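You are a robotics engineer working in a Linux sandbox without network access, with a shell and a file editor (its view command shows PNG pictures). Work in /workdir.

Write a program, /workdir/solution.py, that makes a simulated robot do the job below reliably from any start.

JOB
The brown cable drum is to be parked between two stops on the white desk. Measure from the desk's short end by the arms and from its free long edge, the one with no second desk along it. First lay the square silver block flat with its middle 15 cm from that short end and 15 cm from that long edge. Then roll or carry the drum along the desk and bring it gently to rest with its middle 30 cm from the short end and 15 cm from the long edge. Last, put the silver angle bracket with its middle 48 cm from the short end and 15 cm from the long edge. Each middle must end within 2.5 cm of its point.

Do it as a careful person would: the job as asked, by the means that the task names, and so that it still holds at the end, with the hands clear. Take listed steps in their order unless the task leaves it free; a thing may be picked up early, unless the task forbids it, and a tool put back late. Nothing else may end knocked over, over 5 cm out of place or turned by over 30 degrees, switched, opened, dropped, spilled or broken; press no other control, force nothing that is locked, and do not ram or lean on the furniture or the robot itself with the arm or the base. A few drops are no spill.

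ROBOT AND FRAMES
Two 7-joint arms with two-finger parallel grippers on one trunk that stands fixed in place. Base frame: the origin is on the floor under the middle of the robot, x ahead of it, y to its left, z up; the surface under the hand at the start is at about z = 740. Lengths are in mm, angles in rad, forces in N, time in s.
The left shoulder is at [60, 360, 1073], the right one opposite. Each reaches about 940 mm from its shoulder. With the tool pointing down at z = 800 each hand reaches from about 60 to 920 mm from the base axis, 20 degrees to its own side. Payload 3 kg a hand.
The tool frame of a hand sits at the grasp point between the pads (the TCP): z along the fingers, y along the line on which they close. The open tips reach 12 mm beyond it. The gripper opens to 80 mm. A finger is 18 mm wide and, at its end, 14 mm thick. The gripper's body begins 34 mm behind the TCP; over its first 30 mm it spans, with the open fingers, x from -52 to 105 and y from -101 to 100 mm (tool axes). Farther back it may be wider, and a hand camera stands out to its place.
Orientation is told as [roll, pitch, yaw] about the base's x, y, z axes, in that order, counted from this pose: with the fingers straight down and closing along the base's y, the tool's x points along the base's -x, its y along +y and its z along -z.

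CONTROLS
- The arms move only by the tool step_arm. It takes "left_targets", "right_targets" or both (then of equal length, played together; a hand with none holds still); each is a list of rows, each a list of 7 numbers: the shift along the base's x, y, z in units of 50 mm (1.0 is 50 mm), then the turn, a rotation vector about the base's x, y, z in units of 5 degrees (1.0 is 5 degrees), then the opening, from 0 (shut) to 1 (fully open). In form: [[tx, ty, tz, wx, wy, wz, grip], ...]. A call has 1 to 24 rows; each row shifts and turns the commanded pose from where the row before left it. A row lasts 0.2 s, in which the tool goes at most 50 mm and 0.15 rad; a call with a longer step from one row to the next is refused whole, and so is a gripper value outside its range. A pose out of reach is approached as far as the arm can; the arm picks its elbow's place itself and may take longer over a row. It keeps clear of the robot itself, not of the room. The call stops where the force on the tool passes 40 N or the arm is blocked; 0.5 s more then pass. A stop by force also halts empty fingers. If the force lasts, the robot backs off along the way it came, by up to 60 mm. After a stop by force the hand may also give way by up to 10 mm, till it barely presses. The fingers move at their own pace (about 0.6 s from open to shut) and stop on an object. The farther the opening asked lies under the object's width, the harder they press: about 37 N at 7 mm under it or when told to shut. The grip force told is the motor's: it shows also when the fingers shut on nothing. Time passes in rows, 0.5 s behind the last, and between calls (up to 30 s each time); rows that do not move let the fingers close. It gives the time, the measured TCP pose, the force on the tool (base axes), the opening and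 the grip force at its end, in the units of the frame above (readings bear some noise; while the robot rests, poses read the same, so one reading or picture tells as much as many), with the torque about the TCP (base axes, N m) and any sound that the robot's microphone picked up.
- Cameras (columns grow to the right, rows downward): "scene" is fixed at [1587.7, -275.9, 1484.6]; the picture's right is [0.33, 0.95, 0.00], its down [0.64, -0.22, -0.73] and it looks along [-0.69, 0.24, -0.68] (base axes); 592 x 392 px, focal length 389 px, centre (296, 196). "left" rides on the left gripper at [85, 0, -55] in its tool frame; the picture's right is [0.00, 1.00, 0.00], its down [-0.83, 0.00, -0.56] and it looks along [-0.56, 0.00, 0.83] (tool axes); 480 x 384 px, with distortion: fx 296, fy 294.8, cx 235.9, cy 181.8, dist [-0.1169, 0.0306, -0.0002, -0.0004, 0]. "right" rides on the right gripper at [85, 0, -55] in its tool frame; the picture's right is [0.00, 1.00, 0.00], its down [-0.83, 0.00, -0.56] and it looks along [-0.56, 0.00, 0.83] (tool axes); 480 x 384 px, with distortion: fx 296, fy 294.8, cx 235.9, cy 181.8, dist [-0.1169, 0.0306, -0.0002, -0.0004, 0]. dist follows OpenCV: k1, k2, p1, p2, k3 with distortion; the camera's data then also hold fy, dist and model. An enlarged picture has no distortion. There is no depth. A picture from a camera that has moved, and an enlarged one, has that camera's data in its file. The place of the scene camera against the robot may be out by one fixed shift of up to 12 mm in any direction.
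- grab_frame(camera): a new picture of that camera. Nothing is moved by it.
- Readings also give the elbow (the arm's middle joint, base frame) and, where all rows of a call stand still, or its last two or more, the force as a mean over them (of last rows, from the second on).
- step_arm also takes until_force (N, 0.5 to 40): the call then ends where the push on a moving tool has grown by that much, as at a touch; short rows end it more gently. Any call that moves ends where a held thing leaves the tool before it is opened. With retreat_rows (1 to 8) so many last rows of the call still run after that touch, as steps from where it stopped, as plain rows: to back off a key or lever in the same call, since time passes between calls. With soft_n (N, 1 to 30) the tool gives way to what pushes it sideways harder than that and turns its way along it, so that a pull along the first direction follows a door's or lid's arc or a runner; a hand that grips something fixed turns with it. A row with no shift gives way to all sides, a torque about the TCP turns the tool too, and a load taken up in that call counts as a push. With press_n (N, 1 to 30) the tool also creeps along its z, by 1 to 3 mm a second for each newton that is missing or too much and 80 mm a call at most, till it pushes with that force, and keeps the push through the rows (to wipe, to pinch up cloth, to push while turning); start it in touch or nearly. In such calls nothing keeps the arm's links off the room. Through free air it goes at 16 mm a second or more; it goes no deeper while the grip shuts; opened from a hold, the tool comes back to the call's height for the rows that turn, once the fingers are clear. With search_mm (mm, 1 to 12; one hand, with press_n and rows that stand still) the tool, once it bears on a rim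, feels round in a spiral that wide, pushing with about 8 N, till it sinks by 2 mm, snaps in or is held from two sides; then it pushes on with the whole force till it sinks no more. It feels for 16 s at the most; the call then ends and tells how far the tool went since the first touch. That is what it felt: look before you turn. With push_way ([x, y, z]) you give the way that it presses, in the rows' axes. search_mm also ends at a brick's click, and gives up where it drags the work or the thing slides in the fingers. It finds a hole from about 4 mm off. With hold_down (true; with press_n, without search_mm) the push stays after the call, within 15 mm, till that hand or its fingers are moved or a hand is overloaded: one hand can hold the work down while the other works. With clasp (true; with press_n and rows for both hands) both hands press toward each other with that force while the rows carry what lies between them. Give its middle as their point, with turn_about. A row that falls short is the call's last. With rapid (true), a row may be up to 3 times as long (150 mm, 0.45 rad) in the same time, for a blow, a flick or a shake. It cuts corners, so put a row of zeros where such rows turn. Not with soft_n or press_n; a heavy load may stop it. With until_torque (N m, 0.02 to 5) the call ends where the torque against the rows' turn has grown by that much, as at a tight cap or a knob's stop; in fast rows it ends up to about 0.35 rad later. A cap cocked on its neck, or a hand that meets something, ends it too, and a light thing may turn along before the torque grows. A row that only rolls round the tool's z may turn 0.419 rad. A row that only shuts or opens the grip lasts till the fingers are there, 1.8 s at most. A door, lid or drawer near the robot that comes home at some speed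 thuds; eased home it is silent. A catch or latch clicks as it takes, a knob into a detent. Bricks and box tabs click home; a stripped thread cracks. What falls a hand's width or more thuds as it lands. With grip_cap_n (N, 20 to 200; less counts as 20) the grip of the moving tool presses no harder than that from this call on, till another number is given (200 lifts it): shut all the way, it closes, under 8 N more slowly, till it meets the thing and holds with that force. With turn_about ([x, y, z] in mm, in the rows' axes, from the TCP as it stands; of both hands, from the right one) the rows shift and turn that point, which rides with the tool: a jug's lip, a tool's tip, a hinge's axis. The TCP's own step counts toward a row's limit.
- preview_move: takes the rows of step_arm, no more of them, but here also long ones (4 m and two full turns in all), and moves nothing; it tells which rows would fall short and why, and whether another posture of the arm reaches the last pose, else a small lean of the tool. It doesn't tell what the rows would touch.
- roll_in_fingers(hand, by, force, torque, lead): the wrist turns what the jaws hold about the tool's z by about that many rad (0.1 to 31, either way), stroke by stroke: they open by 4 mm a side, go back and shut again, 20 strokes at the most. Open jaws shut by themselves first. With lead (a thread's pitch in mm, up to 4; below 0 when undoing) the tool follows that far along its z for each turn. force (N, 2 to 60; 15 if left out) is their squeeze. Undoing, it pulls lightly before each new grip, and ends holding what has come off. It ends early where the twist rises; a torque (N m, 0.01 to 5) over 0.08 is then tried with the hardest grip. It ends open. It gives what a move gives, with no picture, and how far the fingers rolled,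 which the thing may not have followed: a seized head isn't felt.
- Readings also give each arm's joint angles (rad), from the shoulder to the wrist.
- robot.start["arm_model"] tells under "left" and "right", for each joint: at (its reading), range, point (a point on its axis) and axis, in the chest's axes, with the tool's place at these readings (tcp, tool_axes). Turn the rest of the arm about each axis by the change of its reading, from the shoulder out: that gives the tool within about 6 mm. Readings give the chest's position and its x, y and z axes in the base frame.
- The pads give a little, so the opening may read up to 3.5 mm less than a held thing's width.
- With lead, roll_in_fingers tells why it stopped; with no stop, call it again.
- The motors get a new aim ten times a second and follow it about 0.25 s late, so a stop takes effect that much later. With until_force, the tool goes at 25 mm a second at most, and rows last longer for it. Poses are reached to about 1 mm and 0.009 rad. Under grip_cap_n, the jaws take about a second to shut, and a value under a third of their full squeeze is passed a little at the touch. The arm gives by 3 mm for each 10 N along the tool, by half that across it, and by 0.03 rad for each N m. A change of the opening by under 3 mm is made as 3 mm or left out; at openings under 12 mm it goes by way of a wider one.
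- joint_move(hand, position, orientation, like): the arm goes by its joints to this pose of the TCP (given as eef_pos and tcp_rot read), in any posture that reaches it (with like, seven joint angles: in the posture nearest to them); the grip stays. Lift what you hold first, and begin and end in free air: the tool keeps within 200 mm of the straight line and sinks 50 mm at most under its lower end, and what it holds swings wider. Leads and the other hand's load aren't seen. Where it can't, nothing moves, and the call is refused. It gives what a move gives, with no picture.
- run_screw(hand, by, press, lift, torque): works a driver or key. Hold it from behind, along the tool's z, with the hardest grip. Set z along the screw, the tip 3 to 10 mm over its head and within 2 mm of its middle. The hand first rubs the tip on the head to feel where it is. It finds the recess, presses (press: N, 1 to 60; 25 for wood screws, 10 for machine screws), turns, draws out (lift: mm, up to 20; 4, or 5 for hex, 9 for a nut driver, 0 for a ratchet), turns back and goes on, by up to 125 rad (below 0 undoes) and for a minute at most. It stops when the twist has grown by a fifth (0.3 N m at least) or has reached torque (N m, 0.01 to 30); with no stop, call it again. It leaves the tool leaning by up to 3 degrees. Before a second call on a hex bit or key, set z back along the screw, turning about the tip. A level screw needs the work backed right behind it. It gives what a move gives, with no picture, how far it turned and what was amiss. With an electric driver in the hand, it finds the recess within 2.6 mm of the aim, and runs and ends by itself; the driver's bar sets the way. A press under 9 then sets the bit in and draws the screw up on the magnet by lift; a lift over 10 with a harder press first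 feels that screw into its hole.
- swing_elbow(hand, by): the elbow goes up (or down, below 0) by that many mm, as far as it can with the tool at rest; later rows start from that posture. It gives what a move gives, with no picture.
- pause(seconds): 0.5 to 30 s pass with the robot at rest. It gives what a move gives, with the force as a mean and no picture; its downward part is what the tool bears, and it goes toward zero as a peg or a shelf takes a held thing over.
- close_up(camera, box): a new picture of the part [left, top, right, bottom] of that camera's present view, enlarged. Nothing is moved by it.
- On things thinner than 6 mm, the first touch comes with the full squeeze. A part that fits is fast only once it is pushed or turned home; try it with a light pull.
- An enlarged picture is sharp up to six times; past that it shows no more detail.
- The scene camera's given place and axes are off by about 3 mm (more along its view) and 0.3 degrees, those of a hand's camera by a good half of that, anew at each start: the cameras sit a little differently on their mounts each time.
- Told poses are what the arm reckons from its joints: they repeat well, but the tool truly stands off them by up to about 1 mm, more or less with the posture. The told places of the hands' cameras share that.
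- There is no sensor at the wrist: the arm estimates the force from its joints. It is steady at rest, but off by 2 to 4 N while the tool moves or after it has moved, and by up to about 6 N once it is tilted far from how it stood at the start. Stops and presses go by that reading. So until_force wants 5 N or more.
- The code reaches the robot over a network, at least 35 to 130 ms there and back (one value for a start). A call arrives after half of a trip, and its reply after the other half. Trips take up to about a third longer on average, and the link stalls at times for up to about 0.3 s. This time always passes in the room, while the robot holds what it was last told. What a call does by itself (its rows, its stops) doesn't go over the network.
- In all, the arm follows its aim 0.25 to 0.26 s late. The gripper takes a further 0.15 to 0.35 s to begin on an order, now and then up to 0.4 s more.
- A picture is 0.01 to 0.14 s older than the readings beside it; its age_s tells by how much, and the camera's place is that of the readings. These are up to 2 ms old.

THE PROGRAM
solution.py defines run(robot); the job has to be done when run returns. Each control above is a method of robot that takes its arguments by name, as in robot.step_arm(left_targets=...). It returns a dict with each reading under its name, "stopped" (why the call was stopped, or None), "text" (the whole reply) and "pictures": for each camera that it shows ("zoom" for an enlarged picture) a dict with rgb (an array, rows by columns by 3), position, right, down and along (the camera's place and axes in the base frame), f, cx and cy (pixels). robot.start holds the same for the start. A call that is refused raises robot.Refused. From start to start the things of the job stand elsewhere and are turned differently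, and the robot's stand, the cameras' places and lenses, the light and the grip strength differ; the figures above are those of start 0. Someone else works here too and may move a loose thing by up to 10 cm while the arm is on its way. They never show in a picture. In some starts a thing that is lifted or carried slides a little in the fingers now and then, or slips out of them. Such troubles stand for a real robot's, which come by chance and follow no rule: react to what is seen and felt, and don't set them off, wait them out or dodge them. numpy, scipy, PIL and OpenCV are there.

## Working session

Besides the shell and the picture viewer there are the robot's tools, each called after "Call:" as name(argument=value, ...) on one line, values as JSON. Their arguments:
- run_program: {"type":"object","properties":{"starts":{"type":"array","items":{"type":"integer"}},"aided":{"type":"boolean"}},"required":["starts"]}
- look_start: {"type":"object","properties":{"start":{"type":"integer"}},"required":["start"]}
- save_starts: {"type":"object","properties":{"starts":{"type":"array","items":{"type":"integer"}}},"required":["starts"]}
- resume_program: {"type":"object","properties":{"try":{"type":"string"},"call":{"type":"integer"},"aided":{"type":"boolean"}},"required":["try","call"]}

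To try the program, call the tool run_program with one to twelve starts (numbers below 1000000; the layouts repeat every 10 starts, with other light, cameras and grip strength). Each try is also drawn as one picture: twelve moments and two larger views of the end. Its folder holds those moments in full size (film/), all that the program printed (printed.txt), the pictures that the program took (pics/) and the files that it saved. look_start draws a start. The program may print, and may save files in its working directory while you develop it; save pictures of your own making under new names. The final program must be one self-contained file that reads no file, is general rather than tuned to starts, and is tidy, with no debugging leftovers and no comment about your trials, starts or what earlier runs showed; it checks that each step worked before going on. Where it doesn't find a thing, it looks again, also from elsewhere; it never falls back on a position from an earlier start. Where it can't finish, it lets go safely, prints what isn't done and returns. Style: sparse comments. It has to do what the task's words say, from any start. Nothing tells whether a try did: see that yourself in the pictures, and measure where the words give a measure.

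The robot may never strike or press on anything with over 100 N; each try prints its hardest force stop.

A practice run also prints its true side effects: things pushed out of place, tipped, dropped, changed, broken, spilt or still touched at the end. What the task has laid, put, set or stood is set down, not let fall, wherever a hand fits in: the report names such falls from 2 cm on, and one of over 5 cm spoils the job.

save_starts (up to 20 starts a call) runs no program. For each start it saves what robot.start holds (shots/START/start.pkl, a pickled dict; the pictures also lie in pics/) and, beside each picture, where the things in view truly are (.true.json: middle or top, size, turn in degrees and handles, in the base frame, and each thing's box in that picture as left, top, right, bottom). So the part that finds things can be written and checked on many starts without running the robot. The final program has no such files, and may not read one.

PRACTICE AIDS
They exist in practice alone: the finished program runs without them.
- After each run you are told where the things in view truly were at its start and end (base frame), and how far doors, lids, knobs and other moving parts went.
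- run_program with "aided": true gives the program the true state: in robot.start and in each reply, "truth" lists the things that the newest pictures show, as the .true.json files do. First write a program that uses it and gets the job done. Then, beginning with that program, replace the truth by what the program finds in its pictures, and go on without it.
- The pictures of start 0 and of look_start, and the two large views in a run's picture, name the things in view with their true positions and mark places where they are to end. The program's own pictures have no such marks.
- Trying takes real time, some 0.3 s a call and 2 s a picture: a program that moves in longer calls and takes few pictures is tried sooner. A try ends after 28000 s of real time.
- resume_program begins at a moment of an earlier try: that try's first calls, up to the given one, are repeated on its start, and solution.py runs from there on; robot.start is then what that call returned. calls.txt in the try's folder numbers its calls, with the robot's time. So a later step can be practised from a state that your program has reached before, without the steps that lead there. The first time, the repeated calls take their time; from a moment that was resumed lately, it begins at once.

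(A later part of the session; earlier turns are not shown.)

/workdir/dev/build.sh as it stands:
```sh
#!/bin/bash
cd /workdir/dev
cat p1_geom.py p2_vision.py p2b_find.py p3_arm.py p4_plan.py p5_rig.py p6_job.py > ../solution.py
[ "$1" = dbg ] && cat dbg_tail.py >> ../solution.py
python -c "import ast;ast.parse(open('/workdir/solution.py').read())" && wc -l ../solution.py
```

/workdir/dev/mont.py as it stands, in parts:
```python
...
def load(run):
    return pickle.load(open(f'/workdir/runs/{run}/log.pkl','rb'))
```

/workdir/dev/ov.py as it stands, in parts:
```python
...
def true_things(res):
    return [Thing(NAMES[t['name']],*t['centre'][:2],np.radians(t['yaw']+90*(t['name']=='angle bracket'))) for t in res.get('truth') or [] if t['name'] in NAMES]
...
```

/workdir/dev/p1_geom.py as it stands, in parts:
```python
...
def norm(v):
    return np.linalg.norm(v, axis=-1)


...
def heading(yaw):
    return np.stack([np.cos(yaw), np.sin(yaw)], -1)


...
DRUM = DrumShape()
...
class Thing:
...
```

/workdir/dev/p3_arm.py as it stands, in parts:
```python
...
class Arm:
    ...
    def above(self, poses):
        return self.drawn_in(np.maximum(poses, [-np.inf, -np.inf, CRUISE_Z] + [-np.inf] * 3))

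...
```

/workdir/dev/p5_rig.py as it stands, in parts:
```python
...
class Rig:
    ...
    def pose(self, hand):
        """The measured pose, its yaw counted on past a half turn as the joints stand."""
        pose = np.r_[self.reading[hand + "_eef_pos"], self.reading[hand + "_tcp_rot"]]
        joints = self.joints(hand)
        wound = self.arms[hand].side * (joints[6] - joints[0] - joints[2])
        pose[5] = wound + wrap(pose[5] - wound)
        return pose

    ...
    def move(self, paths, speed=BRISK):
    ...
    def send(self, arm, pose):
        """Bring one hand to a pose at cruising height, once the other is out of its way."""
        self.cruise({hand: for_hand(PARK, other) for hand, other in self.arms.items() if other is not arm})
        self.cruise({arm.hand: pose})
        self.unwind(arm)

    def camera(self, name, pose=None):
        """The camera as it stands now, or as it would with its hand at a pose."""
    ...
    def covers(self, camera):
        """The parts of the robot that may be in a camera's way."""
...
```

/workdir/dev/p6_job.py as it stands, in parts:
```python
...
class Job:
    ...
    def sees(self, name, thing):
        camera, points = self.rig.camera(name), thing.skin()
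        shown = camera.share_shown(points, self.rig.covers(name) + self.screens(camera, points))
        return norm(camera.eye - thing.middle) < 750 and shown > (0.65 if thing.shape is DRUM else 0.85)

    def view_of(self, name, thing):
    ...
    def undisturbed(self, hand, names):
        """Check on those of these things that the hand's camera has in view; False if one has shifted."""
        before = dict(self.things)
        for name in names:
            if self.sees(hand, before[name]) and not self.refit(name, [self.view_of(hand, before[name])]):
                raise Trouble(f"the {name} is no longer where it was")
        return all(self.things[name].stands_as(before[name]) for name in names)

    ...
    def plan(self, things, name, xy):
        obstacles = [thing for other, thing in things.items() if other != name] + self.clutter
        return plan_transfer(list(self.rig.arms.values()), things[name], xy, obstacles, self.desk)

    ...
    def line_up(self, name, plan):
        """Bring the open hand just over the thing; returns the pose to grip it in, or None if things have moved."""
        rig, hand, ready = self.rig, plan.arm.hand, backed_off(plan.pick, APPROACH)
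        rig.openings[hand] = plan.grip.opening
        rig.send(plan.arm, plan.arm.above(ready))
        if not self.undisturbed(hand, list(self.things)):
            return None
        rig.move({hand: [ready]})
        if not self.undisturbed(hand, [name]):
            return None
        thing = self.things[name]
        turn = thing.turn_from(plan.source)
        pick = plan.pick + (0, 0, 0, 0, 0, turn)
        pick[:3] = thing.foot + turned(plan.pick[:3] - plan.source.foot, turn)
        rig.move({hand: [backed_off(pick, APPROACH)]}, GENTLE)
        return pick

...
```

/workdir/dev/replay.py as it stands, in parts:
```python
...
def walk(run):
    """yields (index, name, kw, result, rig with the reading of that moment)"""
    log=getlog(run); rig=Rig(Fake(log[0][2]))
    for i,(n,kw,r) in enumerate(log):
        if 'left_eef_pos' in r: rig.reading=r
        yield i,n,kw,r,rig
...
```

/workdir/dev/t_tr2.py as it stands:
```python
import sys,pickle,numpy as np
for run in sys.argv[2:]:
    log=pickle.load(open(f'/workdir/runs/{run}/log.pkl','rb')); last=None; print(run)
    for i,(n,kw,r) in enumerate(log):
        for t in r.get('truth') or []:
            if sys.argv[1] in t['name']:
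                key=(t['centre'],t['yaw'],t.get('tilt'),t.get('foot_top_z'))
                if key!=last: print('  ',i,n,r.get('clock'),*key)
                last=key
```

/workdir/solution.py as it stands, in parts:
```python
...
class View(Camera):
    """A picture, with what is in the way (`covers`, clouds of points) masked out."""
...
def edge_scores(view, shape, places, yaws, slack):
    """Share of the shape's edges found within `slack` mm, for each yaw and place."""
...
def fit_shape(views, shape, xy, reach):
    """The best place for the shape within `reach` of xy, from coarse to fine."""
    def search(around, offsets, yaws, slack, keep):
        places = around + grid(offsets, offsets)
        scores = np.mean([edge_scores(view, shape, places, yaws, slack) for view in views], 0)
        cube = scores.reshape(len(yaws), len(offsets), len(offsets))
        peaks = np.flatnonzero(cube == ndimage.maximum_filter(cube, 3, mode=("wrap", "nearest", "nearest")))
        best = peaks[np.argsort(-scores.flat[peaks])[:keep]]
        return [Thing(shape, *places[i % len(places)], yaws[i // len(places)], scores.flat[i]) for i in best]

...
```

```bash
cd /workdir/runs && python ../dev/t_tr2.py drum 020_start96; python ../dev/t_tr2.py block 020_start96; n=$(grep -n "drum is no longer" 020_start96/notes.txt | head -1 | cut -d: -f1); sed -n "$((n-12)),$((n+2))p" 020_start96/notes.txt | cut -c1-250; grep -n "fit cable\|>>>\|PLAN" 020_start96/notes.txt | tail -42 | cut -c1-200
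```

```text
020_start96
   0 start 0.0 [853.0, 101.0, 838.0] 90.0 0 [740.0, 936.0]
   99 step_arm 137.1 [854.0, 101.0, 838.0] 90.0 0 [740.0, 936.0]
   101 step_arm 138.4 [853.0, 102.0, 862.0] 90.0 0 [764.0, 961.0]
   103 step_arm 141.3 [804.0, 7.0, 862.0] 92.0 2 [762.0, 961.0]
   105 step_arm 144.3 [751.0, -87.0, 861.0] 92.0 3 [762.0, 961.0]
   106 grab_frame None [752.0, -87.0, 862.0] 92.0 3 [762.0, 961.0]
   107 step_arm 147.2 [699.0, -183.0, 861.0] 91.0 3 [761.0, 961.0]
   108 grab_frame None [698.0, -183.0, 861.0] 91.0 3 [761.0, 961.0]
   109 step_arm 150.3 [699.0, -182.0, 840.0] 91.0 3 [740.0, 939.0]
   110 step_arm 151.7 [699.0, -182.0, 839.0] 91.0 3 [740.0, 939.0]
   111 step_arm 153.7 [703.0, -182.0, 838.0] 91.0 0 [740.0, 937.0]
   112 step_arm 155.5 [705.0, -181.0, 838.0] 95.0 0 [740.0, 936.0]
   138 step_arm 192.8 [706.0, -180.0, 838.0] 95.0 0 [740.0, 936.0]
   140 step_arm 194.1 [705.0, -180.0, 862.0] 95.0 0 [764.0, 961.0]
   142 step_arm 195.4 [694.0, -181.0, 863.0] 91.0 1 [763.0, 962.0]
   144 step_arm 198.6 [694.0, -181.0, 839.0] 91.0 1 [739.0, 938.0]
   145 step_arm 200.4 [694.0, -177.0, 840.0] 91.0 3 [737.0, 943.0]
020_start96
   0 start 0.0 [802.0, -78.0, 748.0] -56.0 0 [740.0, 756.0]
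   28 step_arm 36.6 [745.0, -28.0, 748.0] -55.0 0 [740.0, 756.0]
   60 step_arm 77.8 [745.0, -28.0, 748.0] -56.0 0 [740.0, 756.0]
   61 step_arm 79.0 [745.0, -28.0, 773.0] -55.0 0 [765.0, 781.0]
   62 step_arm 82.5 [720.0, -183.0, 773.0] -72.0 0 [765.0, 781.0]
   63 step_arm 86.1 [695.0, -338.0, 773.0] -89.0 0 [765.0, 781.0]
   64 step_arm 89.1 [694.0, -338.0, 748.0] -89.0 0 [740.0, 756.0]
[67] close_up {'camera': 'right', 'box': [53, 41, 425, 339]}
    fit motor mount block n=1 reach=30 at [695.0, -337.0] -> [695.8, -338.5] yaw=2 score=0.79 err=[1.8, -0.5] dyaw=0.9 z=748.0 tilt=0
>>> The block stands 1 mm from its point.
  PLAN drum left open=80 pick=[854.0, 115.0, 912.0] [4.0, -30.0, -90.0] place=[694.0, -174.0, 912.0] [4.0, -30.0, -90.0] via=[] cost=3.5 clutter=[[937.0, -139.0]] corner=[540.2, -492.9] yaw=90.2
[68] t=95.4 right n=7 [694, -338, 1000] [0, 0, 0] F=[0.2, 0.2, -1.0] w=65.5 g=0.0 q=[-0.0, 0.3, 0.1, 1.8, -0.0, 1.0, 0.1]  stop=None
[69] t=98.5 right n=13 [401, -479, 1149] [0, 0, 0] F=[-0.5, -0.6, -0.7] w=65.5 g=0.1 q=[-0.2, -0.6, -0.1, 2.5, -0.1, 1.3, -0.3]  stop=None
[70] t=103.5 left n=21 [851, 144, 1000] [4, -30, -90] F=[-2.4, 1.2, 0.6] w=80.0 g=0.1 q=[0.1, 1.0, 0.1, 0.9, 0.5, 1.2, -1.5]  stop=None
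[71] close_up {'camera': 'left', 'box': [106, 161, 191, 229]}
    fit motor mount block n=1 reach=30 at [696.0, -338.0] -> [696.1, -332.0] yaw=1 score=0.80 err=[2.1, 6.0] dyaw=0.1 z=748.0 tilt=0
[72] t=104.7 left n=2 [854, 142, 960] [4, -30, -90] F=[-1.2, 1.0, -0.1] w=80.0 g=0.1 q=[0.1, 1.0, 0.1, 0.9, 0.5, 1.1, -1.6]  stop=None
[73] grab_frame {'camera': 'left'}
    fit cable drum n=1 reach=63 at [854.0, 102.0] -> [852.7, 92.4] yaw=90 score=0.59 err=[-0.3, -8.6] dyaw=0.0 z=838.0 tilt=0
>>> Looking again: the drum is no longer where it was.
[74] t=105.9 left n=2 [852, 143, 1000] [4, -30, -90] F=[-2.2, 1.2, -1.2] w=80.0 g=0.0 q=[0.1, 1.0, 0.1, 0.9, 0.5, 1.2, -1.5]  stop=None
[75] t=110.9 left n=22 [429, 300, 1180] [0, 25, 0] F=[-1.4, 1.0, -0.6] w=80.0 g=0.1 q=[0.4, -0.3, -0.2, 2.1, 0.0, 1.8, 0.2] | right n=22 [430, -300, 1179] [0, 25, 0] F=[-1.0, 0.0, -1.0] w=65.5 g=0.1 q=[-0.1, -0.3, 0.2, 2.1, 0.1, 1.8, 0.1]  stop=None
9:    fit cable drum n=1 reach=105 at [837.0, 114.0] -> [850.2, 100.4] yaw=91 score=0.72 err=[-2.8, -0.6] dyaw=1.1 z=838.0 tilt=0
10:    fit cable drum n=1 reach=105 at [836.0, 99.0] -> [854.3, 103.0] yaw=90 score=0.64 err=[1.3, 2.0] dyaw=0.0 z=838.0 tilt=0
11:    fit cable drum n=1 reach=105 at [855.0, 93.0] -> [857.2, 91.6] yaw=92 score=0.69 err=[4.2, -9.4] dyaw=2.2 z=838.0 tilt=0
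13:    fit cable drum n=1 reach=105 at [850.0, 100.0] -> [849.2, 101.4] yaw=91 score=0.81 err=[-3.8, 0.4] dyaw=1.1 z=838.0 tilt=0
40:  PLAN block right open=66 pick=[801.0, -79.0, 756.0] [0.0, -10.0, 34.0] place=[694.0, -337.0, 756.0] [0.0, -10.0, 0.0] via=[] cost=1.0 clutter=[[970.0, -145.0]] corner=[540.2, -492.9] yaw=90.2
44:    fit cable drum n=1 reach=63 at [849.0, 101.0] -> [853.0, 102.1] yaw=90 score=0.82 err=[0.0, 1.1] dyaw=0.0 z=838.0 tilt=0
53:>>> Looking again: the block is not in the fingers.
64:    fit cable drum n=1 reach=105 at [775.0, 129.0] -> [849.0, 100.0] yaw=91 score=0.25 err=[-4.0, -1.0] dyaw=1.1 z=838.0 tilt=0
65:    fit cable drum n=1 reach=105 at [838.0, 114.0] -> [849.8, 101.2] yaw=91 score=0.74 err=[-3.2, 0.2] dyaw=1.1 z=838.0 tilt=0
66:    fit cable drum n=1 reach=105 at [845.0, 89.0] -> [854.4, 101.9] yaw=90 score=0.81 err=[1.4, 0.9] dyaw=0.0 z=838.0 tilt=0
67:    fit cable drum n=1 reach=105 at [855.0, 93.0] -> [857.2, 91.6] yaw=92 score=0.69 err=[4.2, -9.4] dyaw=2.2 z=838.0 tilt=0
70:    fit cable drum n=2 reach=105 at [854.0, 102.0] -> [851.6, 100.8] yaw=91 score=0.74 err=[-1.4, -0.2] dyaw=1.1 z=838.0 tilt=0
91:  PLAN block right open=66 pick=[746.0, -28.0, 754.0] [0.0, 0.0, 34.0] place=[695.0, -337.0, 754.0] [0.0, 0.0, 0.0] via=[] cost=0.6 clutter=[[937.0, -139.0]] corner=[540.2, -492.9] yaw=90.2
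94:    fit cable drum n=1 reach=63 at [852.0, 101.0] -> [854.4, 101.9] yaw=90 score=0.84 err=[1.4, 0.9] dyaw=0.0 z=838.0 tilt=0
113:>>> The block stands 1 mm from its point.
114:  PLAN drum left open=80 pick=[854.0, 115.0, 912.0] [4.0, -30.0, -90.0] place=[694.0, -174.0, 912.0] [4.0, -30.0, -90.0] via=[] cost=3.5 clutter=[[937.0, -139.0]] corner=[540.2, -492.9] yaw=90.2
122:    fit cable drum n=1 reach=63 at [854.0, 102.0] -> [852.7, 92.4] yaw=90 score=0.59 err=[-0.3, -8.6] dyaw=0.0 z=838.0 tilt=0
123:>>> Looking again: the drum is no longer where it was.
132:    fit cable drum n=1 reach=105 at [773.0, 129.0] -> [848.7, 101.2] yaw=90 score=0.24 err=[-4.3, 0.2] dyaw=0.0 z=838.0 tilt=0
133:    fit cable drum n=1 reach=105 at [838.0, 114.0] -> [850.0, 101.2] yaw=91 score=0.77 err=[-3.0, 0.2] dyaw=1.1 z=838.0 tilt=0
134:    fit cable drum n=1 reach=105 at [845.0, 89.0] -> [854.6, 101.5] yaw=90 score=0.80 err=[1.6, 0.5] dyaw=0.0 z=838.0 tilt=0
135:    fit cable drum n=1 reach=105 at [856.0, 93.0] -> [857.4, 91.7] yaw=91 score=0.68 err=[4.4, -9.3] dyaw=1.1 z=838.0 tilt=0
138:    fit cable drum n=2 reach=105 at [855.0, 101.0] -> [850.8, 101.5] yaw=91 score=0.72 err=[-2.2, 0.5] dyaw=1.1 z=838.0 tilt=0
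148:  PLAN drum left open=80 pick=[850.0, 127.0, 909.0] [0.0, -40.0, -89.0] place=[694.0, -162.0, 909.0] [0.0, -40.0, -90.0] via=[] cost=3.0 clutter=[[967.0, -144.0]] corner=[540.2, -492.9] yaw=90.2
155:    fit cable drum n=1 reach=63 at [851.0, 101.0] -> [852.9, 93.4] yaw=90 score=0.67 err=[-0.1, -7.6] dyaw=0.0 z=838.0 tilt=0
156:  PLAN drum left open=80 pick=[853.0, 106.0, 912.0] [4.0, -30.0, -90.0] place=[694.0, -174.0, 912.0] [4.0, -30.0, -90.0] via=[] cost=3.5 clutter=[[967.0, -144.0]] corner=[540.2, -492.9] yaw=90.2
163:    fit cable drum n=1 reach=63 at [853.0, 93.0] -> [853.9, 95.2] yaw=91 score=0.72 err=[0.9, -5.8] dyaw=1.1 z=838.0 tilt=0
183:    fit cable drum n=2 reach=63 at [694.0, -187.0] -> [705.5, -182.2] yaw=94 score=0.64 err=[0.5, -1.2] dyaw=-0.5 z=838.0 tilt=0
184:>>> The drum stands 12 mm from its point.
185:  PLAN drum right open=80 pick=[706.0, -182.0, 909.0] [0.0, 0.0, 94.0] place=[694.0, -187.0, 909.0] [0.0, 0.0, 90.0] via=[] cost=0.2 clutter=[[967.0, -144.0]] corner=[540.2, -492.9] yaw=90.2
191:    fit cable drum n=1 reach=63 at [706.0, -182.0] -> [704.5, -182.2] yaw=94 score=0.75 err=[-0.5, -1.2] dyaw=-0.5 z=838.0 tilt=0
196:    fit cable drum n=1 reach=63 at [704.0, -182.0] -> [703.4, -180.1] yaw=94 score=0.71 err=[-1.6, 0.9] dyaw=-0.5 z=838.0 tilt=0
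203:    fit cable drum n=1 reach=63 at [703.0, -180.0] -> [705.2, -188.9] yaw=96 score=0.74 err=[0.2, -7.9] dyaw=0.6 z=838.0 tilt=0
204:  PLAN drum right open=80 pick=[705.0, -189.0, 909.0] [0.0, 0.0, 96.0] place=[694.0, -187.0, 909.0] [0.0, 0.0, 90.0] via=[] cost=0.2 clutter=[[967.0, -144.0]] corner=[540.2, -492.9] yaw=90.2
208:    fit cable drum n=1 reach=63 at [705.0, -189.0] -> [706.2, -187.8] yaw=94 score=0.78 err=[1.2, -6.8] dyaw=-0.5 z=838.0 tilt=0
213:    fit cable drum n=1 reach=63 at [706.0, -188.0] -> [706.2, -187.5] yaw=94 score=0.73 err=[1.2, -6.5] dyaw=-0.5 z=838.0 tilt=0
227:    fit cable drum n=1 reach=63 at [694.0, -187.0] -> [691.2, -180.1] yaw=91 score=0.61 err=[-2.8, -3.1] dyaw=0.1 z=840.0 tilt=3
228:>>> The drum stands 8 mm from its point.
229:  PLAN bracket left open=36 pick=[733.0, 316.0, 767.0] [0.0, -10.0, -37.0] place=[670.0, -8.0, 767.0] [0.0, -10.0, -90.0] via=[] cost=1.0 clutter=[[967.0, -144.0]] corner=[540.2, -492.9] yaw=90.2
249:>>> The bracket stands 2 mm from its point.
253:    fit cable drum n=1 reach=63 at [691.0, -180.0] -> [697.1, -174.2] yaw=92 score=0.75 err=[3.1, 2.8] dyaw=0.9 z=840.0 tilt=3
258:>>> Done.
```

View /workdir/runs/020_start96/film.png

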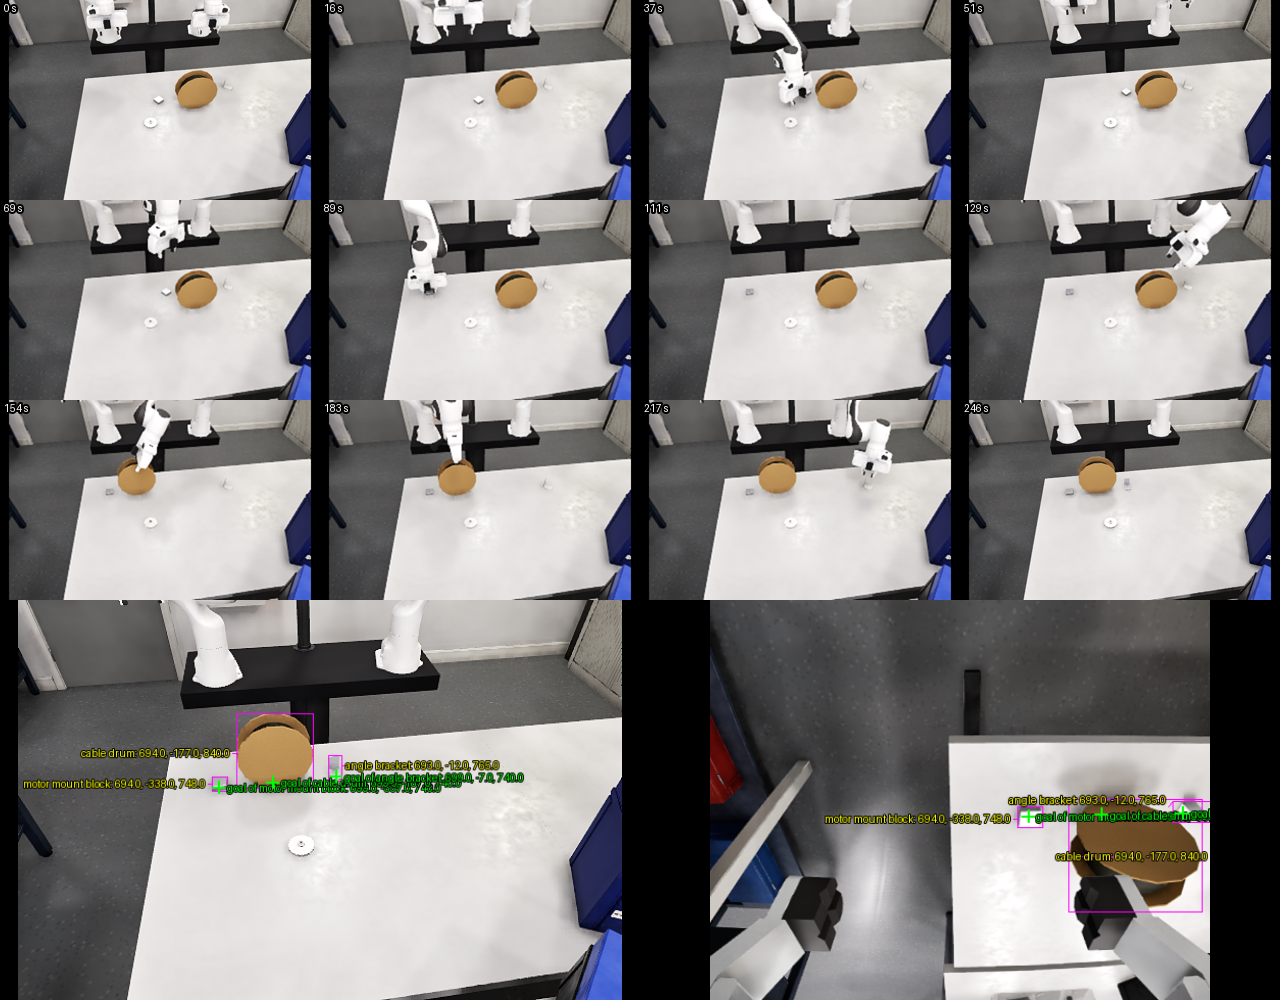

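```bash
cd /workdir/dev && cat > t_derr.py <<'E'
import sys,glob,re,numpy as np,pickle,collections
rows=collections.defaultdict(list)
for pre in sys.argv[1:]:
  for run in sorted(glob.glob(f'/workdir/runs/{pre}*')):
    L=open(run+'/notes.txt').read().split('\n'); pose={}; cam=None
    for l in L:
        for m in re.finditer(r'(left|right) n=\d+ \[([^\]]*)\] \[([^\]]*)\]',l):
            pose[m[1]]=np.array(eval(m[2])+eval(m[3]))
        m=re.search(r"'camera': '(\w+)'",l)
        if m: cam=m[1]
        m=re.search(r'fit cable drum n=(\d) reach=63 at .* -> \[([^\]]*)\] yaw=(-?\d+) score=([\d.]+) err=\[([^\]]*)\] dyaw=(-?[\d.]+) z=([\d.]+) tilt=(\d+)',l)
        if m and cam in pose:
            xy=np.array(eval(m[2])); yaw=np.radians(int(m[3])); e=np.array(eval(m[5])); p=pose[cam]
            d=np.hypot(*(p[:2]-xy))
            # along = in the direction the camera sits
            hy=np.radians(p[5]); a=np.array([np.cos(yaw),np.sin(yaw)]); a*=np.sign(a@[np.cos(hy),np.sin(hy)]) or 1
            kind=('n2 ' if m[1]=='2' else 'n1 ')+('ready' if d<70 and p[2]<985 else 'above' if d<70 and p[2]<1010 else 'other')+(f' pitch{int(round(p[4]/10)*10)}' if d<70 and p[2]<1010 else '')
            rows[kind].append((e@a,e@[-a[1],a[0]],float(m[6]),float(m[4])))
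for k,v in sorted(rows.items()):
    v=np.array(v); print(f"{k:22s} n={len(v):3d} along {v[:,0].mean():5.1f}±{v[:,0].std():3.1f} max {np.abs(v[:,0]).max():4.1f} | across ±{v[:,1].std():3.1f} max {np.abs(v[:,1]).max():4.1f} | yaw ±{v[:,2].std():3.1f} | score {v[:,3].mean():.2f} min {v[:,3].min():.2f}")
E
python t_derr.py 009 014 016 017 018 020
cat > t_roll.py <<'E'
import sys,glob,re,numpy as np,pickle
for pre in sys.argv[1:]:
  for run in sorted(glob.glob(f'/workdir/runs/{pre}*')):
    L=open(run+'/notes.txt').read().split('\n'); log=pickle.load(open(run+'/log.pkl','rb'))
    for i,l in enumerate(L):
        m=re.search(r'PLAN drum (\w+) open=(\d+) pick=\[([^\]]*)\] \[([^\]]*)\]',l)
        if m and (eval(m[4])[0] or eval(m[4])[1]):
            out=[]
            for l2 in L[i+1:]:
                if 'PLAN' in l2 or '>>>' in l2: break
                k=re.match(r'\[(\d+)\] t=',l2)
                if k:
                    r=log[int(k[1])][2]; t=[t for t in r['truth'] if 'drum' in t['name']]
                    if t and (r[m[1]+'_gripper_width']<70 or out): out.append(f"{t[0]['centre'][0]:.0f},{t[0]['centre'][1]:.0f},z{t[0]['centre'][2]-838:.0f},t{t[0]['tilt']},y{t[0]['yaw']:.0f}")
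            if out: print(run[-11:],m[4],'|',' '.join(out[:1]+out[-5:]))
E
python t_roll.py 008 009 014 016 017 018 020
```

```text
n1 above pitch-10      n= 16 along  -1.6±2.1 max  5.7 | across ±1.4 max  3.3 | yaw ±0.0 | score 0.85 min 0.77
n1 above pitch0        n= 72 along  -1.6±2.8 max  7.1 | across ±1.6 max  3.9 | yaw ±0.3 | score 0.83 min 0.71
n1 other               n=124 along   0.2±2.4 max  7.4 | across ±1.7 max  6.5 | yaw ±0.4 | score 0.85 min 0.73
n1 ready pitch-10      n= 31 along  -2.2±2.4 max  6.5 | across ±1.4 max  3.3 | yaw ±0.2 | score 0.82 min 0.56
n1 ready pitch-30      n= 16 along   4.4±5.5 max 15.8 | across ±1.2 max  2.4 | yaw ±1.5 | score 0.73 min 0.58
n1 ready pitch-40      n=  5 along   0.0±4.0 max  7.6 | across ±0.4 max  1.1 | yaw ±0.0 | score 0.70 min 0.58
n1 ready pitch0        n=130 along  -1.4±3.4 max  7.9 | across ±1.6 max  4.2 | yaw ±0.4 | score 0.77 min 0.52
n2 other               n= 14 along   0.4±2.5 max  4.4 | across ±1.0 max  2.4 | yaw ±0.6 | score 0.73 min 0.60
008_start31 0.0, -10.0, 90.0 | 726,66,z0,t0,y90 694,-183,z0,t0,y90 694,-183,z0,t0,y90 694,-183,z0,t0,y90 694,-183,z0,t0,y90 694,-183,z0,t0,y90
008_start33 0.0, -30.0, -90.0 | 845,146,z0,t0,y90 771,-18,z25,t0,y90 696,-183,z25,t0,y90 696,-183,z0,t0,y90 695,-183,z0,t0,y90 695,-183,z0,t0,y90
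008_start35 0.0, -10.0, 90.0 | 749,18,z0,t0,y90 744,-234,z0,t0,y90 744,-234,z0,t0,y90 744,-234,z0,t0,y90 744,-234,z0,t0,y90 744,-234,z0,t0,y90
008_start36 4.0, -30.0, -90.0 | 855,101,z1,t1,y90 771,-43,z25,t3,y88 688,-187,z25,t5,y87 688,-187,z2,t5,y88 683,-187,z1,t2,y87 678,-185,z2,t0,y85
009_start41 0.0, -10.0, 90.0 | 726,66,z0,t0,y90 710,-59,z26,t1,y90 694,-186,z26,t0,y90 694,-185,z0,t0,y90 694,-185,z0,t0,y90 694,-185,z0,t0,y90
009_start43 0.0, -30.0, -90.0 | 844,146,z0,t0,y90 745,-77,z26,t0,y90 697,-188,z25,t0,y90 698,-188,z0,t0,y90 698,-188,z0,t0,y90 698,-188,z0,t0,y90
009_start45 0.0, -10.0, 90.0 | 748,18,z0,t0,y90 747,-108,z25,t0,y90 745,-235,z26,t0,y90 746,-235,z0,t0,y90 746,-235,z0,t0,y90 746,-235,z0,t0,y90
009_start46 4.0, -30.0, -90.0 | 852,101,z0,t0,y90 748,-87,z25,t1,y89 697,-182,z25,t1,y89 697,-181,z0,t0,y89 698,-181,z0,t0,y89 698,-181,z0,t0,y89
014_start46 0.0, -40.0, -89.0 | 853,101,z0,t0,y90 749,-91,z25,t0,y90 697,-187,z24,t1,y90 697,-187,z0,t0,y90 698,-187,z0,t0,y90 698,-187,z0,t0,y90
014_start51 0.0, -10.0, 90.0 | 725,66,z0,t0,y90 711,-60,z25,t0,y90 696,-186,z26,t0,y90 696,-186,z0,t0,y90 696,-186,z0,t0,y90 696,-186,z0,t0,y90
014_start53 0.0, -30.0, -90.0 | 846,146,z0,t0,y90 744,-74,z25,t0,y91 694,-185,z25,t1,y90 694,-185,z0,t0,y90 693,-184,z2,t0,y90 693,-184,z2,t0,y90
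014_start55 0.0, -10.0, 90.0 | 749,18,z0,t1,y90 747,-111,z25,t1,y90 746,-239,z26,t1,y90 746,-238,z0,t0,y90 745,-239,z0,t0,y90 745,-239,z0,t0,y90
014_start56 0.0, -40.0, -89.0 | 853,101,z0,t0,y90 745,-92,z24,t1,y90 691,-190,z25,t1,y91 692,-190,z0,t1,y90 691,-189,z0,t0,y90 691,-189,z0,t0,y90
016_start51 0.0, -10.0, 90.0 | 726,66,z0,t0,y90 726,66,z0,t0,y90 727,67,z0,t0,y90
016_start51 0.0, -10.0, 90.0 | 728,67,z0,t1,y90 706,-103,z25,t1,y90 694,-186,z24,t1,y90 695,-186,z0,t1,y90 694,-185,z2,t0,y90 694,-185,z2,t0,y90
016_start61 0.0, -10.0, 90.0 | 726,66,z0,t1,y90 705,-99,z25,t1,y90 696,-182,z25,t0,y90 697,-182,z0,t0,y90 696,-182,z0,t0,y90 696,-182,z0,t0,y90
016_start63 0.0, -30.0, -88.0 | 845,146,z0,t0,y90 845,146,z0,t0,y90 846,146,z2,t1,y93
016_start63 0.0, -30.0, -87.0 | 846,145,z0,t0,y93 694,-180,z0,t0,y90 694,-179,z0,t0,y90 694,-179,z0,t0,y90 694,-179,z0,t0,y90 694,-179,z0,t0,y90
016_start65 0.0, -10.0, 90.0 | 748,18,z0,t0,y90 745,-147,z24,t0,y90 744,-230,z24,t0,y90 745,-230,z0,t0,y90 745,-230,z0,t0,y90 745,-230,z0,t0,y90
017_start66 4.0, -30.0, -90.0 | 853,101,z0,t0,y90 731,-115,z25,t0,y90 691,-188,z24,t0,y90 691,-188,z0,t0,y90 691,-188,z0,t0,y90 691,-188,z0,t0,y90
017_start71 0.0, -10.0, 90.0 | 725,66,z0,t0,y90 703,-98,z25,t0,y90 694,-182,z25,t0,y90 694,-182,z0,t0,y90 694,-182,z0,t0,y90 694,-182,z0,t0,y90
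017_start73 0.0, -30.0, -90.0 | 844,146,z0,t0,y90 733,-100,z24,t0,y90 695,-182,z24,t0,y90 696,-182,z0,t0,y90 696,-182,z0,t0,y90 696,-182,z0,t0,y90
017_start75 0.0, -10.0, 89.0 | 750,18,z1,t1,y90 745,-155,z25,t1,y90 742,-241,z24,t1,y90 743,-241,z1,t1,y90 742,-241,z2,t0,y90 742,-241,z2,t0,y90
017_start76 4.0, -30.0, -90.0 | 854,101,z0,t1,y90 746,-87,z24,t1,y90 693,-179,z24,t1,y90 693,-179,z1,t1,y90 691,-181,z2,t2,y90 691,-181,z2,t2,y90
018_start80 0.0, -10.0, -90.0 | 707,99,z0,t0,y90 701,4,z25,t0,y90 694,-90,z24,t0,y90 695,-89,z0,t0,y90 695,-88,z0,t0,y90 695,-88,z0,t0,y90
018_start81 0.0, -10.0, 90.0 | 725,66,z0,t0,y90 703,-99,z25,t0,y90 692,-183,z24,t0,y90 692,-182,z0,t0,y90 691,-183,z0,t0,y90 691,-183,z0,t0,y90
018_start83 0.0, -30.0, -90.0 | 845,146,z0,t0,y90 733,-96,z26,t0,y89 697,-177,z26,t0,y89 697,-178,z0,t0,y89 697,-178,z0,t0,y89 697,-178,z0,t0,y89
018_start85 0.0, -10.0, 90.0 | 748,18,z0,t0,y90 746,-151,z25,t0,y90 745,-236,z25,t0,y90 746,-236,z0,t0,y90 746,-236,z0,t0,y90 746,-236,z0,t0,y90
018_start86 4.0, -30.0, -90.0 | 853,101,z0,t0,y90 749,-90,z26,t0,y90 696,-187,z26,t0,y90 696,-186,z0,t0,y90 696,-186,z0,t0,y90 696,-186,z0,t0,y90
020_start91 0.0, -10.0, 90.0 | 726,66,z0,t0,y90 703,-100,z25,t1,y90 691,-184,z24,t0,y90 691,-183,z0,t0,y90 692,-183,z0,t0,y90 692,-183,z0,t0,y90
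020_start93 0.0, -30.0, -90.0 | 845,146,z0,t0,y90 732,-102,z24,t0,y90 694,-185,z25,t0,y90 694,-185,z0,t0,y90 694,-185,z0,t0,y90 694,-185,z0,t0,y90
020_start95 0.0, -10.0, 90.0 | 747,18,z0,t0,y90 747,-150,z26,t1,y90 745,-233,z26,t1,y90 745,-233,z0,t1,y90 746,-232,z2,t0,y90 746,-232,z2,t0,y90
020_start96 4.0, -30.0, -90.0 | 854,101,z0,t0,y90 699,-183,z23,t3,y91 699,-182,z2,t3,y91 699,-182,z1,t3,y91 703,-182,z0,t0,y91 705,-181,z0,t0,y95
020_start97 0.0, -10.0, 90.0 | 779,-78,z0,t0,y90 779,-78,z0,t0,y90 779,-78,z0,t0,y90 779,-78,z0,t0,y90 778,-78,z0,t0,y90 778,-77,z24,t0,y90
020_start97 0.0, -10.0, 90.0 | 777,-77,z0,t0,y90 777,-77,z25,t0,y90 775,18,z26,t0,y90 776,18,z0,t0,y90 776,18,z0,t0,y90 776,18,z0,t0,y90
020_start97 0.0, -10.0, 90.0 | 775,18,z0,t0,y90 734,-81,z26,t0,y90 692,-181,z25,t1,y90 692,-180,z0,t1,y90 691,-179,z2,t1,y90 691,-179,z2,t1,y90
```

```bash
cd /workdir/dev && cat replay.py | head -60; cat ov.py
```

```text
from ov import *
import glob
class Fake:
    def __init__(s,start): s.start=start
def walk(run):
    """yields (index, name, kw, result, rig with the reading of that moment)"""
    log=getlog(run); rig=Rig(Fake(log[0][2]))
    for i,(n,kw,r) in enumerate(log):
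        if 'left_eef_pos' in r: rig.reading=r
        yield i,n,kw,r,rig
def true_desk(log):
    for _,_,r in log:
        for t in r.get('truth') or []:
            if t['name']=='white desk':
                tc=np.array(t['top'][:2])+((-351,-487) if t['yaw']==90 else (-487,351))
                ax=np.array([[0,1.],[1,0]]) if t['yaw']==90 else np.array([[1.,0],[0,-1]])
                return Desk(tc-5*ax.sum(0),ax,800)
def surveys(run):
    """each: 4 hand views + scene, with the truth at that time"""
    views=[]; T={}
    for i,n,kw,r,rig in walk(run):
        for t in r.get('truth') or []:
            if 'centre' in t: T[t['name']]=t
        if n=='grab_frame':
            v=View(r['pictures'][kw['camera']],rig.covers(kw['camera'])); views.append(v)
            if kw['camera']=='scene': yield i,views[-5:],dict(T)
import sys,pickle
exec(''.join(open(f'/workdir/dev/{f}.py').read() for f in ('p1_geom','p2_vision','p2b_find','p3_arm','p4_plan','p5_rig','p6_job')))
NAMES={'motor mount block':BLOCK,'cable drum':DRUM,'angle bracket':BRACKET}
def getlog(run): return pickle.load(open(f'/workdir/runs/{run}/log.pkl','rb'))
def true_things(res):
    return [Thing(NAMES[t['name']],*t['centre'][:2],np.radians(t['yaw']+90*(t['name']=='angle bracket'))) for t in res.get('truth') or [] if t['name'] in NAMES]
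def pic_of(log,i):
    return list(log[i][2]['pictures'].values())[0]
def overlay(pic,things,k=2):
    im=cv2.resize(np.asarray(pic['rgb']),None,fx=k,fy=k,interpolation=cv2.INTER_CUBIC); cam=Camera(pic)
    for t in things:
        w=t.shape.shown(t.to_own(cam.eye))
        for p in cam.project(t.to_world(t.shape.points[w>0])):
            cv2.circle(im,tuple(((p+.5)*k).astype(int).tolist()),2,(0,255,0),-1)
    return im
if __name__=='__main__':
    log=getlog(sys.argv[1])
    ims=[overlay(pic_of(log,int(i)),true_things(log[int(i)][2])) for i in sys.argv[2:]]
    ims=[cv2.resize(i,(960,768)) for i in ims]
    while len(ims)%2: ims.append(ims[0]*0)
    cv2.imwrite('/workdir/dev/ov.png',np.vstack([np.hstack(ims[i:i+2]) for i in range(0,len(ims),2)])[...,::-1])
```

```bash
cd /workdir/dev && cat > t_near.py <<'E'
from replay import *
import os
# collect drum views used for refits (drum at rest, hand open), cached
items=[]
for pre in ('014','016','017','018','020'):
  for run in sorted(glob.glob(f'/workdir/runs/{pre}*')):
    run=run.split('/')[-1]; L=open(f'/workdir/runs/{run}/notes.txt').read().split('\n')
    idx=[int(L[j-1][1:].split(']')[0]) for j,l in enumerate(L) if 'fit cable drum n=1 reach=63' in l and L[j-1].startswith('[')]
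    for i,n,kw,r,rig in walk(run):
        if i in idx:
            t=[t for t in true_things(r) if t.shape is DRUM]
            if t:
                pic=list(r['pictures'].values())[0]
                items.append((run,i,pic,rig.covers(kw['camera']),(t[0].x,t[0].y,t[0].yaw),rig.pose(kw['camera'])))
pickle.dump(items,open('near.pkl','wb')); print(len(items))
E
python t_near.py; cat > t_near2.py <<'E'
from replay import *
items=pickle.load(open('near.pkl','rb'))
k=0
for run,i,pic,cov,t,pose in items:
    if pose[4]<-0.4 and np.hypot(*(pose[:2]-t[:2]))<70:
        v=View(pic,cov); T=Thing(DRUM,*t); a=heading(T.yaw)*np.sign(heading(T.yaw)@heading(pose[5]))
        f=fit_shape([v],DRUM,T.xy,63)
        offs=np.arange(-12,19,3); base=f.xy-a*((f.xy-T.xy)@a)
        s=edge_scores(v,DRUM,base+offs[:,None]*a,[f.yaw],0.275*7)[0]
        print(run,i,f"d={norm(v.eye-T.middle):.0f} err={(f.xy-T.xy)@a:5.1f}",' '.join(f'{x:.2f}' for x in s))
E
python t_near2.py; python ov.py 020_start96 73 70 2>/dev/null || python ov.py 020_start96 73
```

```text
394
014_start46 45 d=192 err=  2.8 0.42 0.41 0.36 0.41 0.61 0.73 0.63 0.45 0.37 0.35 0.35
014_start46 50 d=188 err=  2.8 0.31 0.39 0.34 0.41 0.68 0.78 0.58 0.37 0.29 0.28 0.32
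014_start46 53 d=142 err= -3.2 0.12 0.13 0.24 0.57 0.32 0.45 0.18 0.12 0.11 0.11 0.09
014_start53 37 d=189 err= -1.1 0.21 0.35 0.60 0.78 0.75 0.54 0.43 0.45 0.49 0.50 0.45
014_start53 40 d=140 err=  1.1 0.07 0.08 0.20 0.20 0.34 0.31 0.22 0.24 0.12 0.09 0.08
014_start56 98 d=189 err= -0.4 0.13 0.19 0.34 0.65 0.84 0.66 0.43 0.37 0.40 0.37 0.31
014_start56 101 d=139 err=  0.0 0.09 0.10 0.09 0.12 0.60 0.20 0.32 0.12 0.10 0.09 0.08
016_start63 91 d=190 err= 12.2 0.08 0.08 0.12 0.24 0.41 0.44 0.50 0.63 0.71 0.65 0.55
016_start63 96 d=182 err= 11.2 0.05 0.06 0.10 0.23 0.36 0.40 0.45 0.65 0.68 0.63 0.53
016_start63 121 d=189 err= 12.4 0.07 0.16 0.26 0.28 0.29 0.32 0.42 0.58 0.69 0.59 0.48
017_start66 39 d=190 err=  3.8 0.15 0.22 0.35 0.58 0.83 0.81 0.60 0.50 0.48 0.48 0.46
017_start66 44 d=178 err=  7.7 0.17 0.28 0.37 0.35 0.35 0.46 0.66 0.67 0.53 0.41 0.41
017_start66 49 d=188 err=  8.0 0.16 0.29 0.43 0.44 0.43 0.50 0.67 0.72 0.59 0.46 0.40
017_start73 58 d=189 err=  2.5 0.10 0.16 0.27 0.44 0.72 0.83 0.64 0.47 0.43 0.50 0.50
017_start76 45 d=191 err= -1.4 0.20 0.33 0.56 0.76 0.74 0.58 0.55 0.56 0.51 0.47 0.43
018_start83 41 d=190 err= -1.1 0.16 0.24 0.42 0.69 0.81 0.61 0.46 0.42 0.42 0.42 0.40
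018_start86 66 d=189 err= -0.4 0.20 0.34 0.58 0.83 0.75 0.54 0.44 0.44 0.46 0.43 0.39
020_start93 36 d=190 err= -2.5 0.23 0.42 0.68 0.83 0.66 0.45 0.44 0.54 0.59 0.54 0.45
020_start96 73 d=190 err=  5.2 0.13 0.15 0.17 0.22 0.40 0.64 0.69 0.57 0.43 0.42 0.45
020_start96 91 d=191 err=  4.9 0.08 0.08 0.11 0.21 0.45 0.75 0.78 0.57 0.46 0.47 0.46
020_start96 96 d=185 err=  6.0 0.11 0.12 0.15 0.21 0.35 0.62 0.73 0.61 0.49 0.41 0.41
```

View /workdir/dev/ov.png

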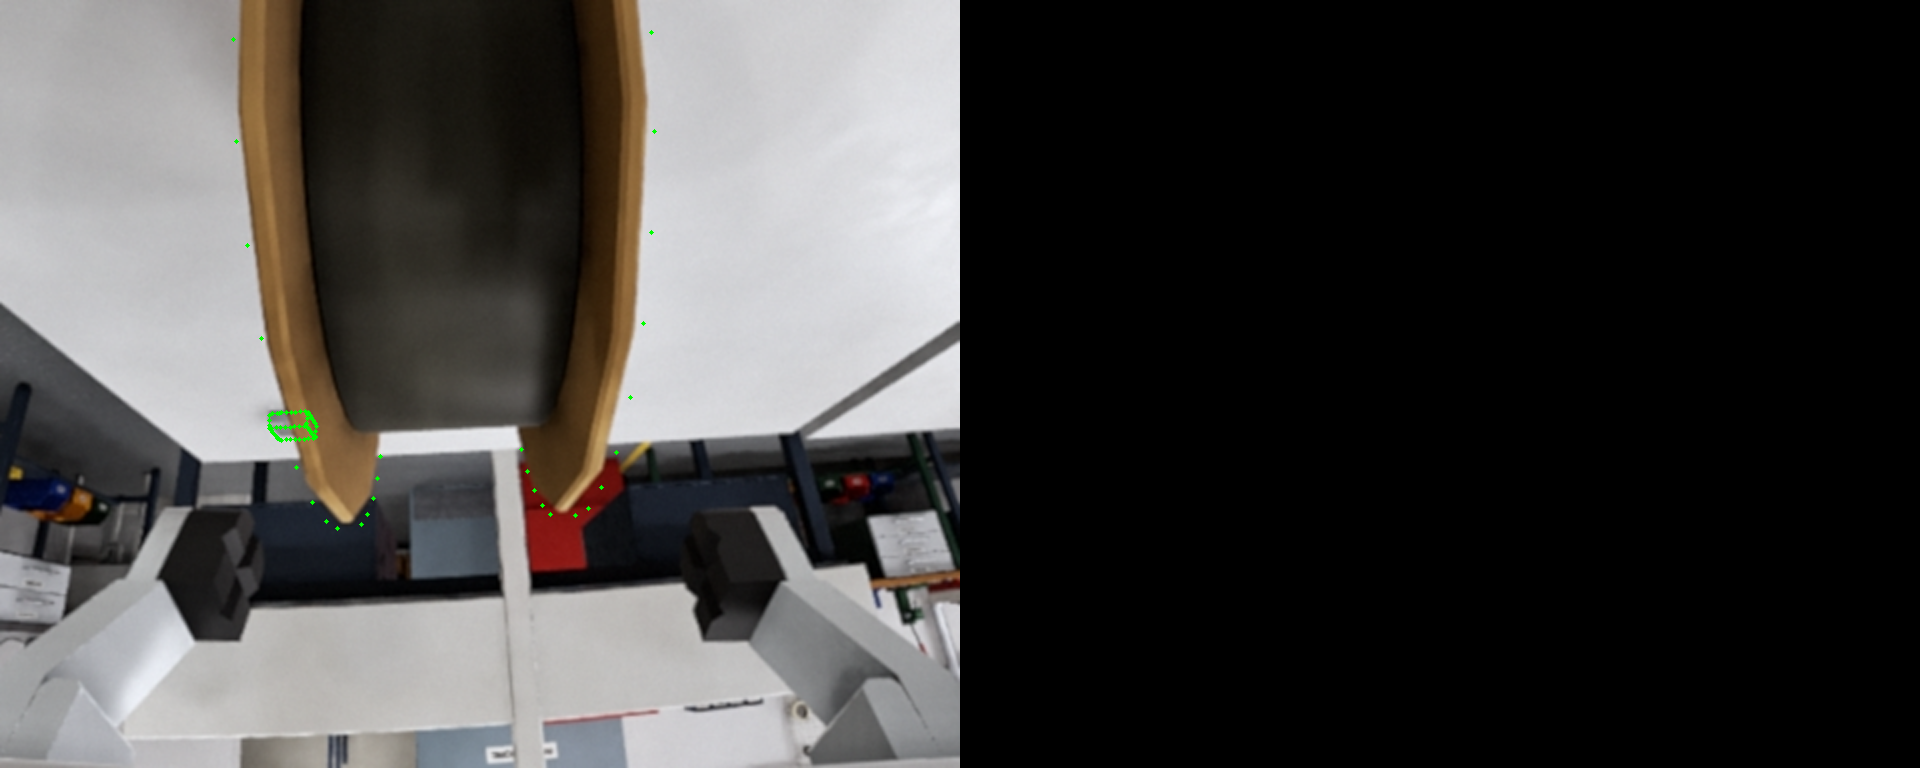

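```bash
cd /workdir/dev && python - <<'E'
p='p6_job.py'; s=open(p).read()
s=s.replace('''        return norm(camera.eye - thing.middle) < 750 and shown > (0.65 if thing.shape is DRUM else 0.85)
''','''        in_range = 2.2 * thing.shape.radius < norm(camera.eye - thing.middle) < 750
        return in_range and shown > (0.65 if thing.shape is DRUM else 0.85)
''')
s=s.replace('''        rig.send(plan.arm, plan.arm.above(ready))
        if not self.undisturbed(hand, list(self.things)):
            return None
        rig.move({hand: [ready]})
''','''        rig.send(plan.arm, plan.arm.above(ready * (1, 1, 1, 0, 0, 1)))
        if not self.undisturbed(hand, list(self.things)):
            return None
        rig.move({hand: [plan.arm.above(ready), ready]})
''')
open(p,'w').write(s)
E
./build.sh dbg
```

```text
1341 ../solution.py
```

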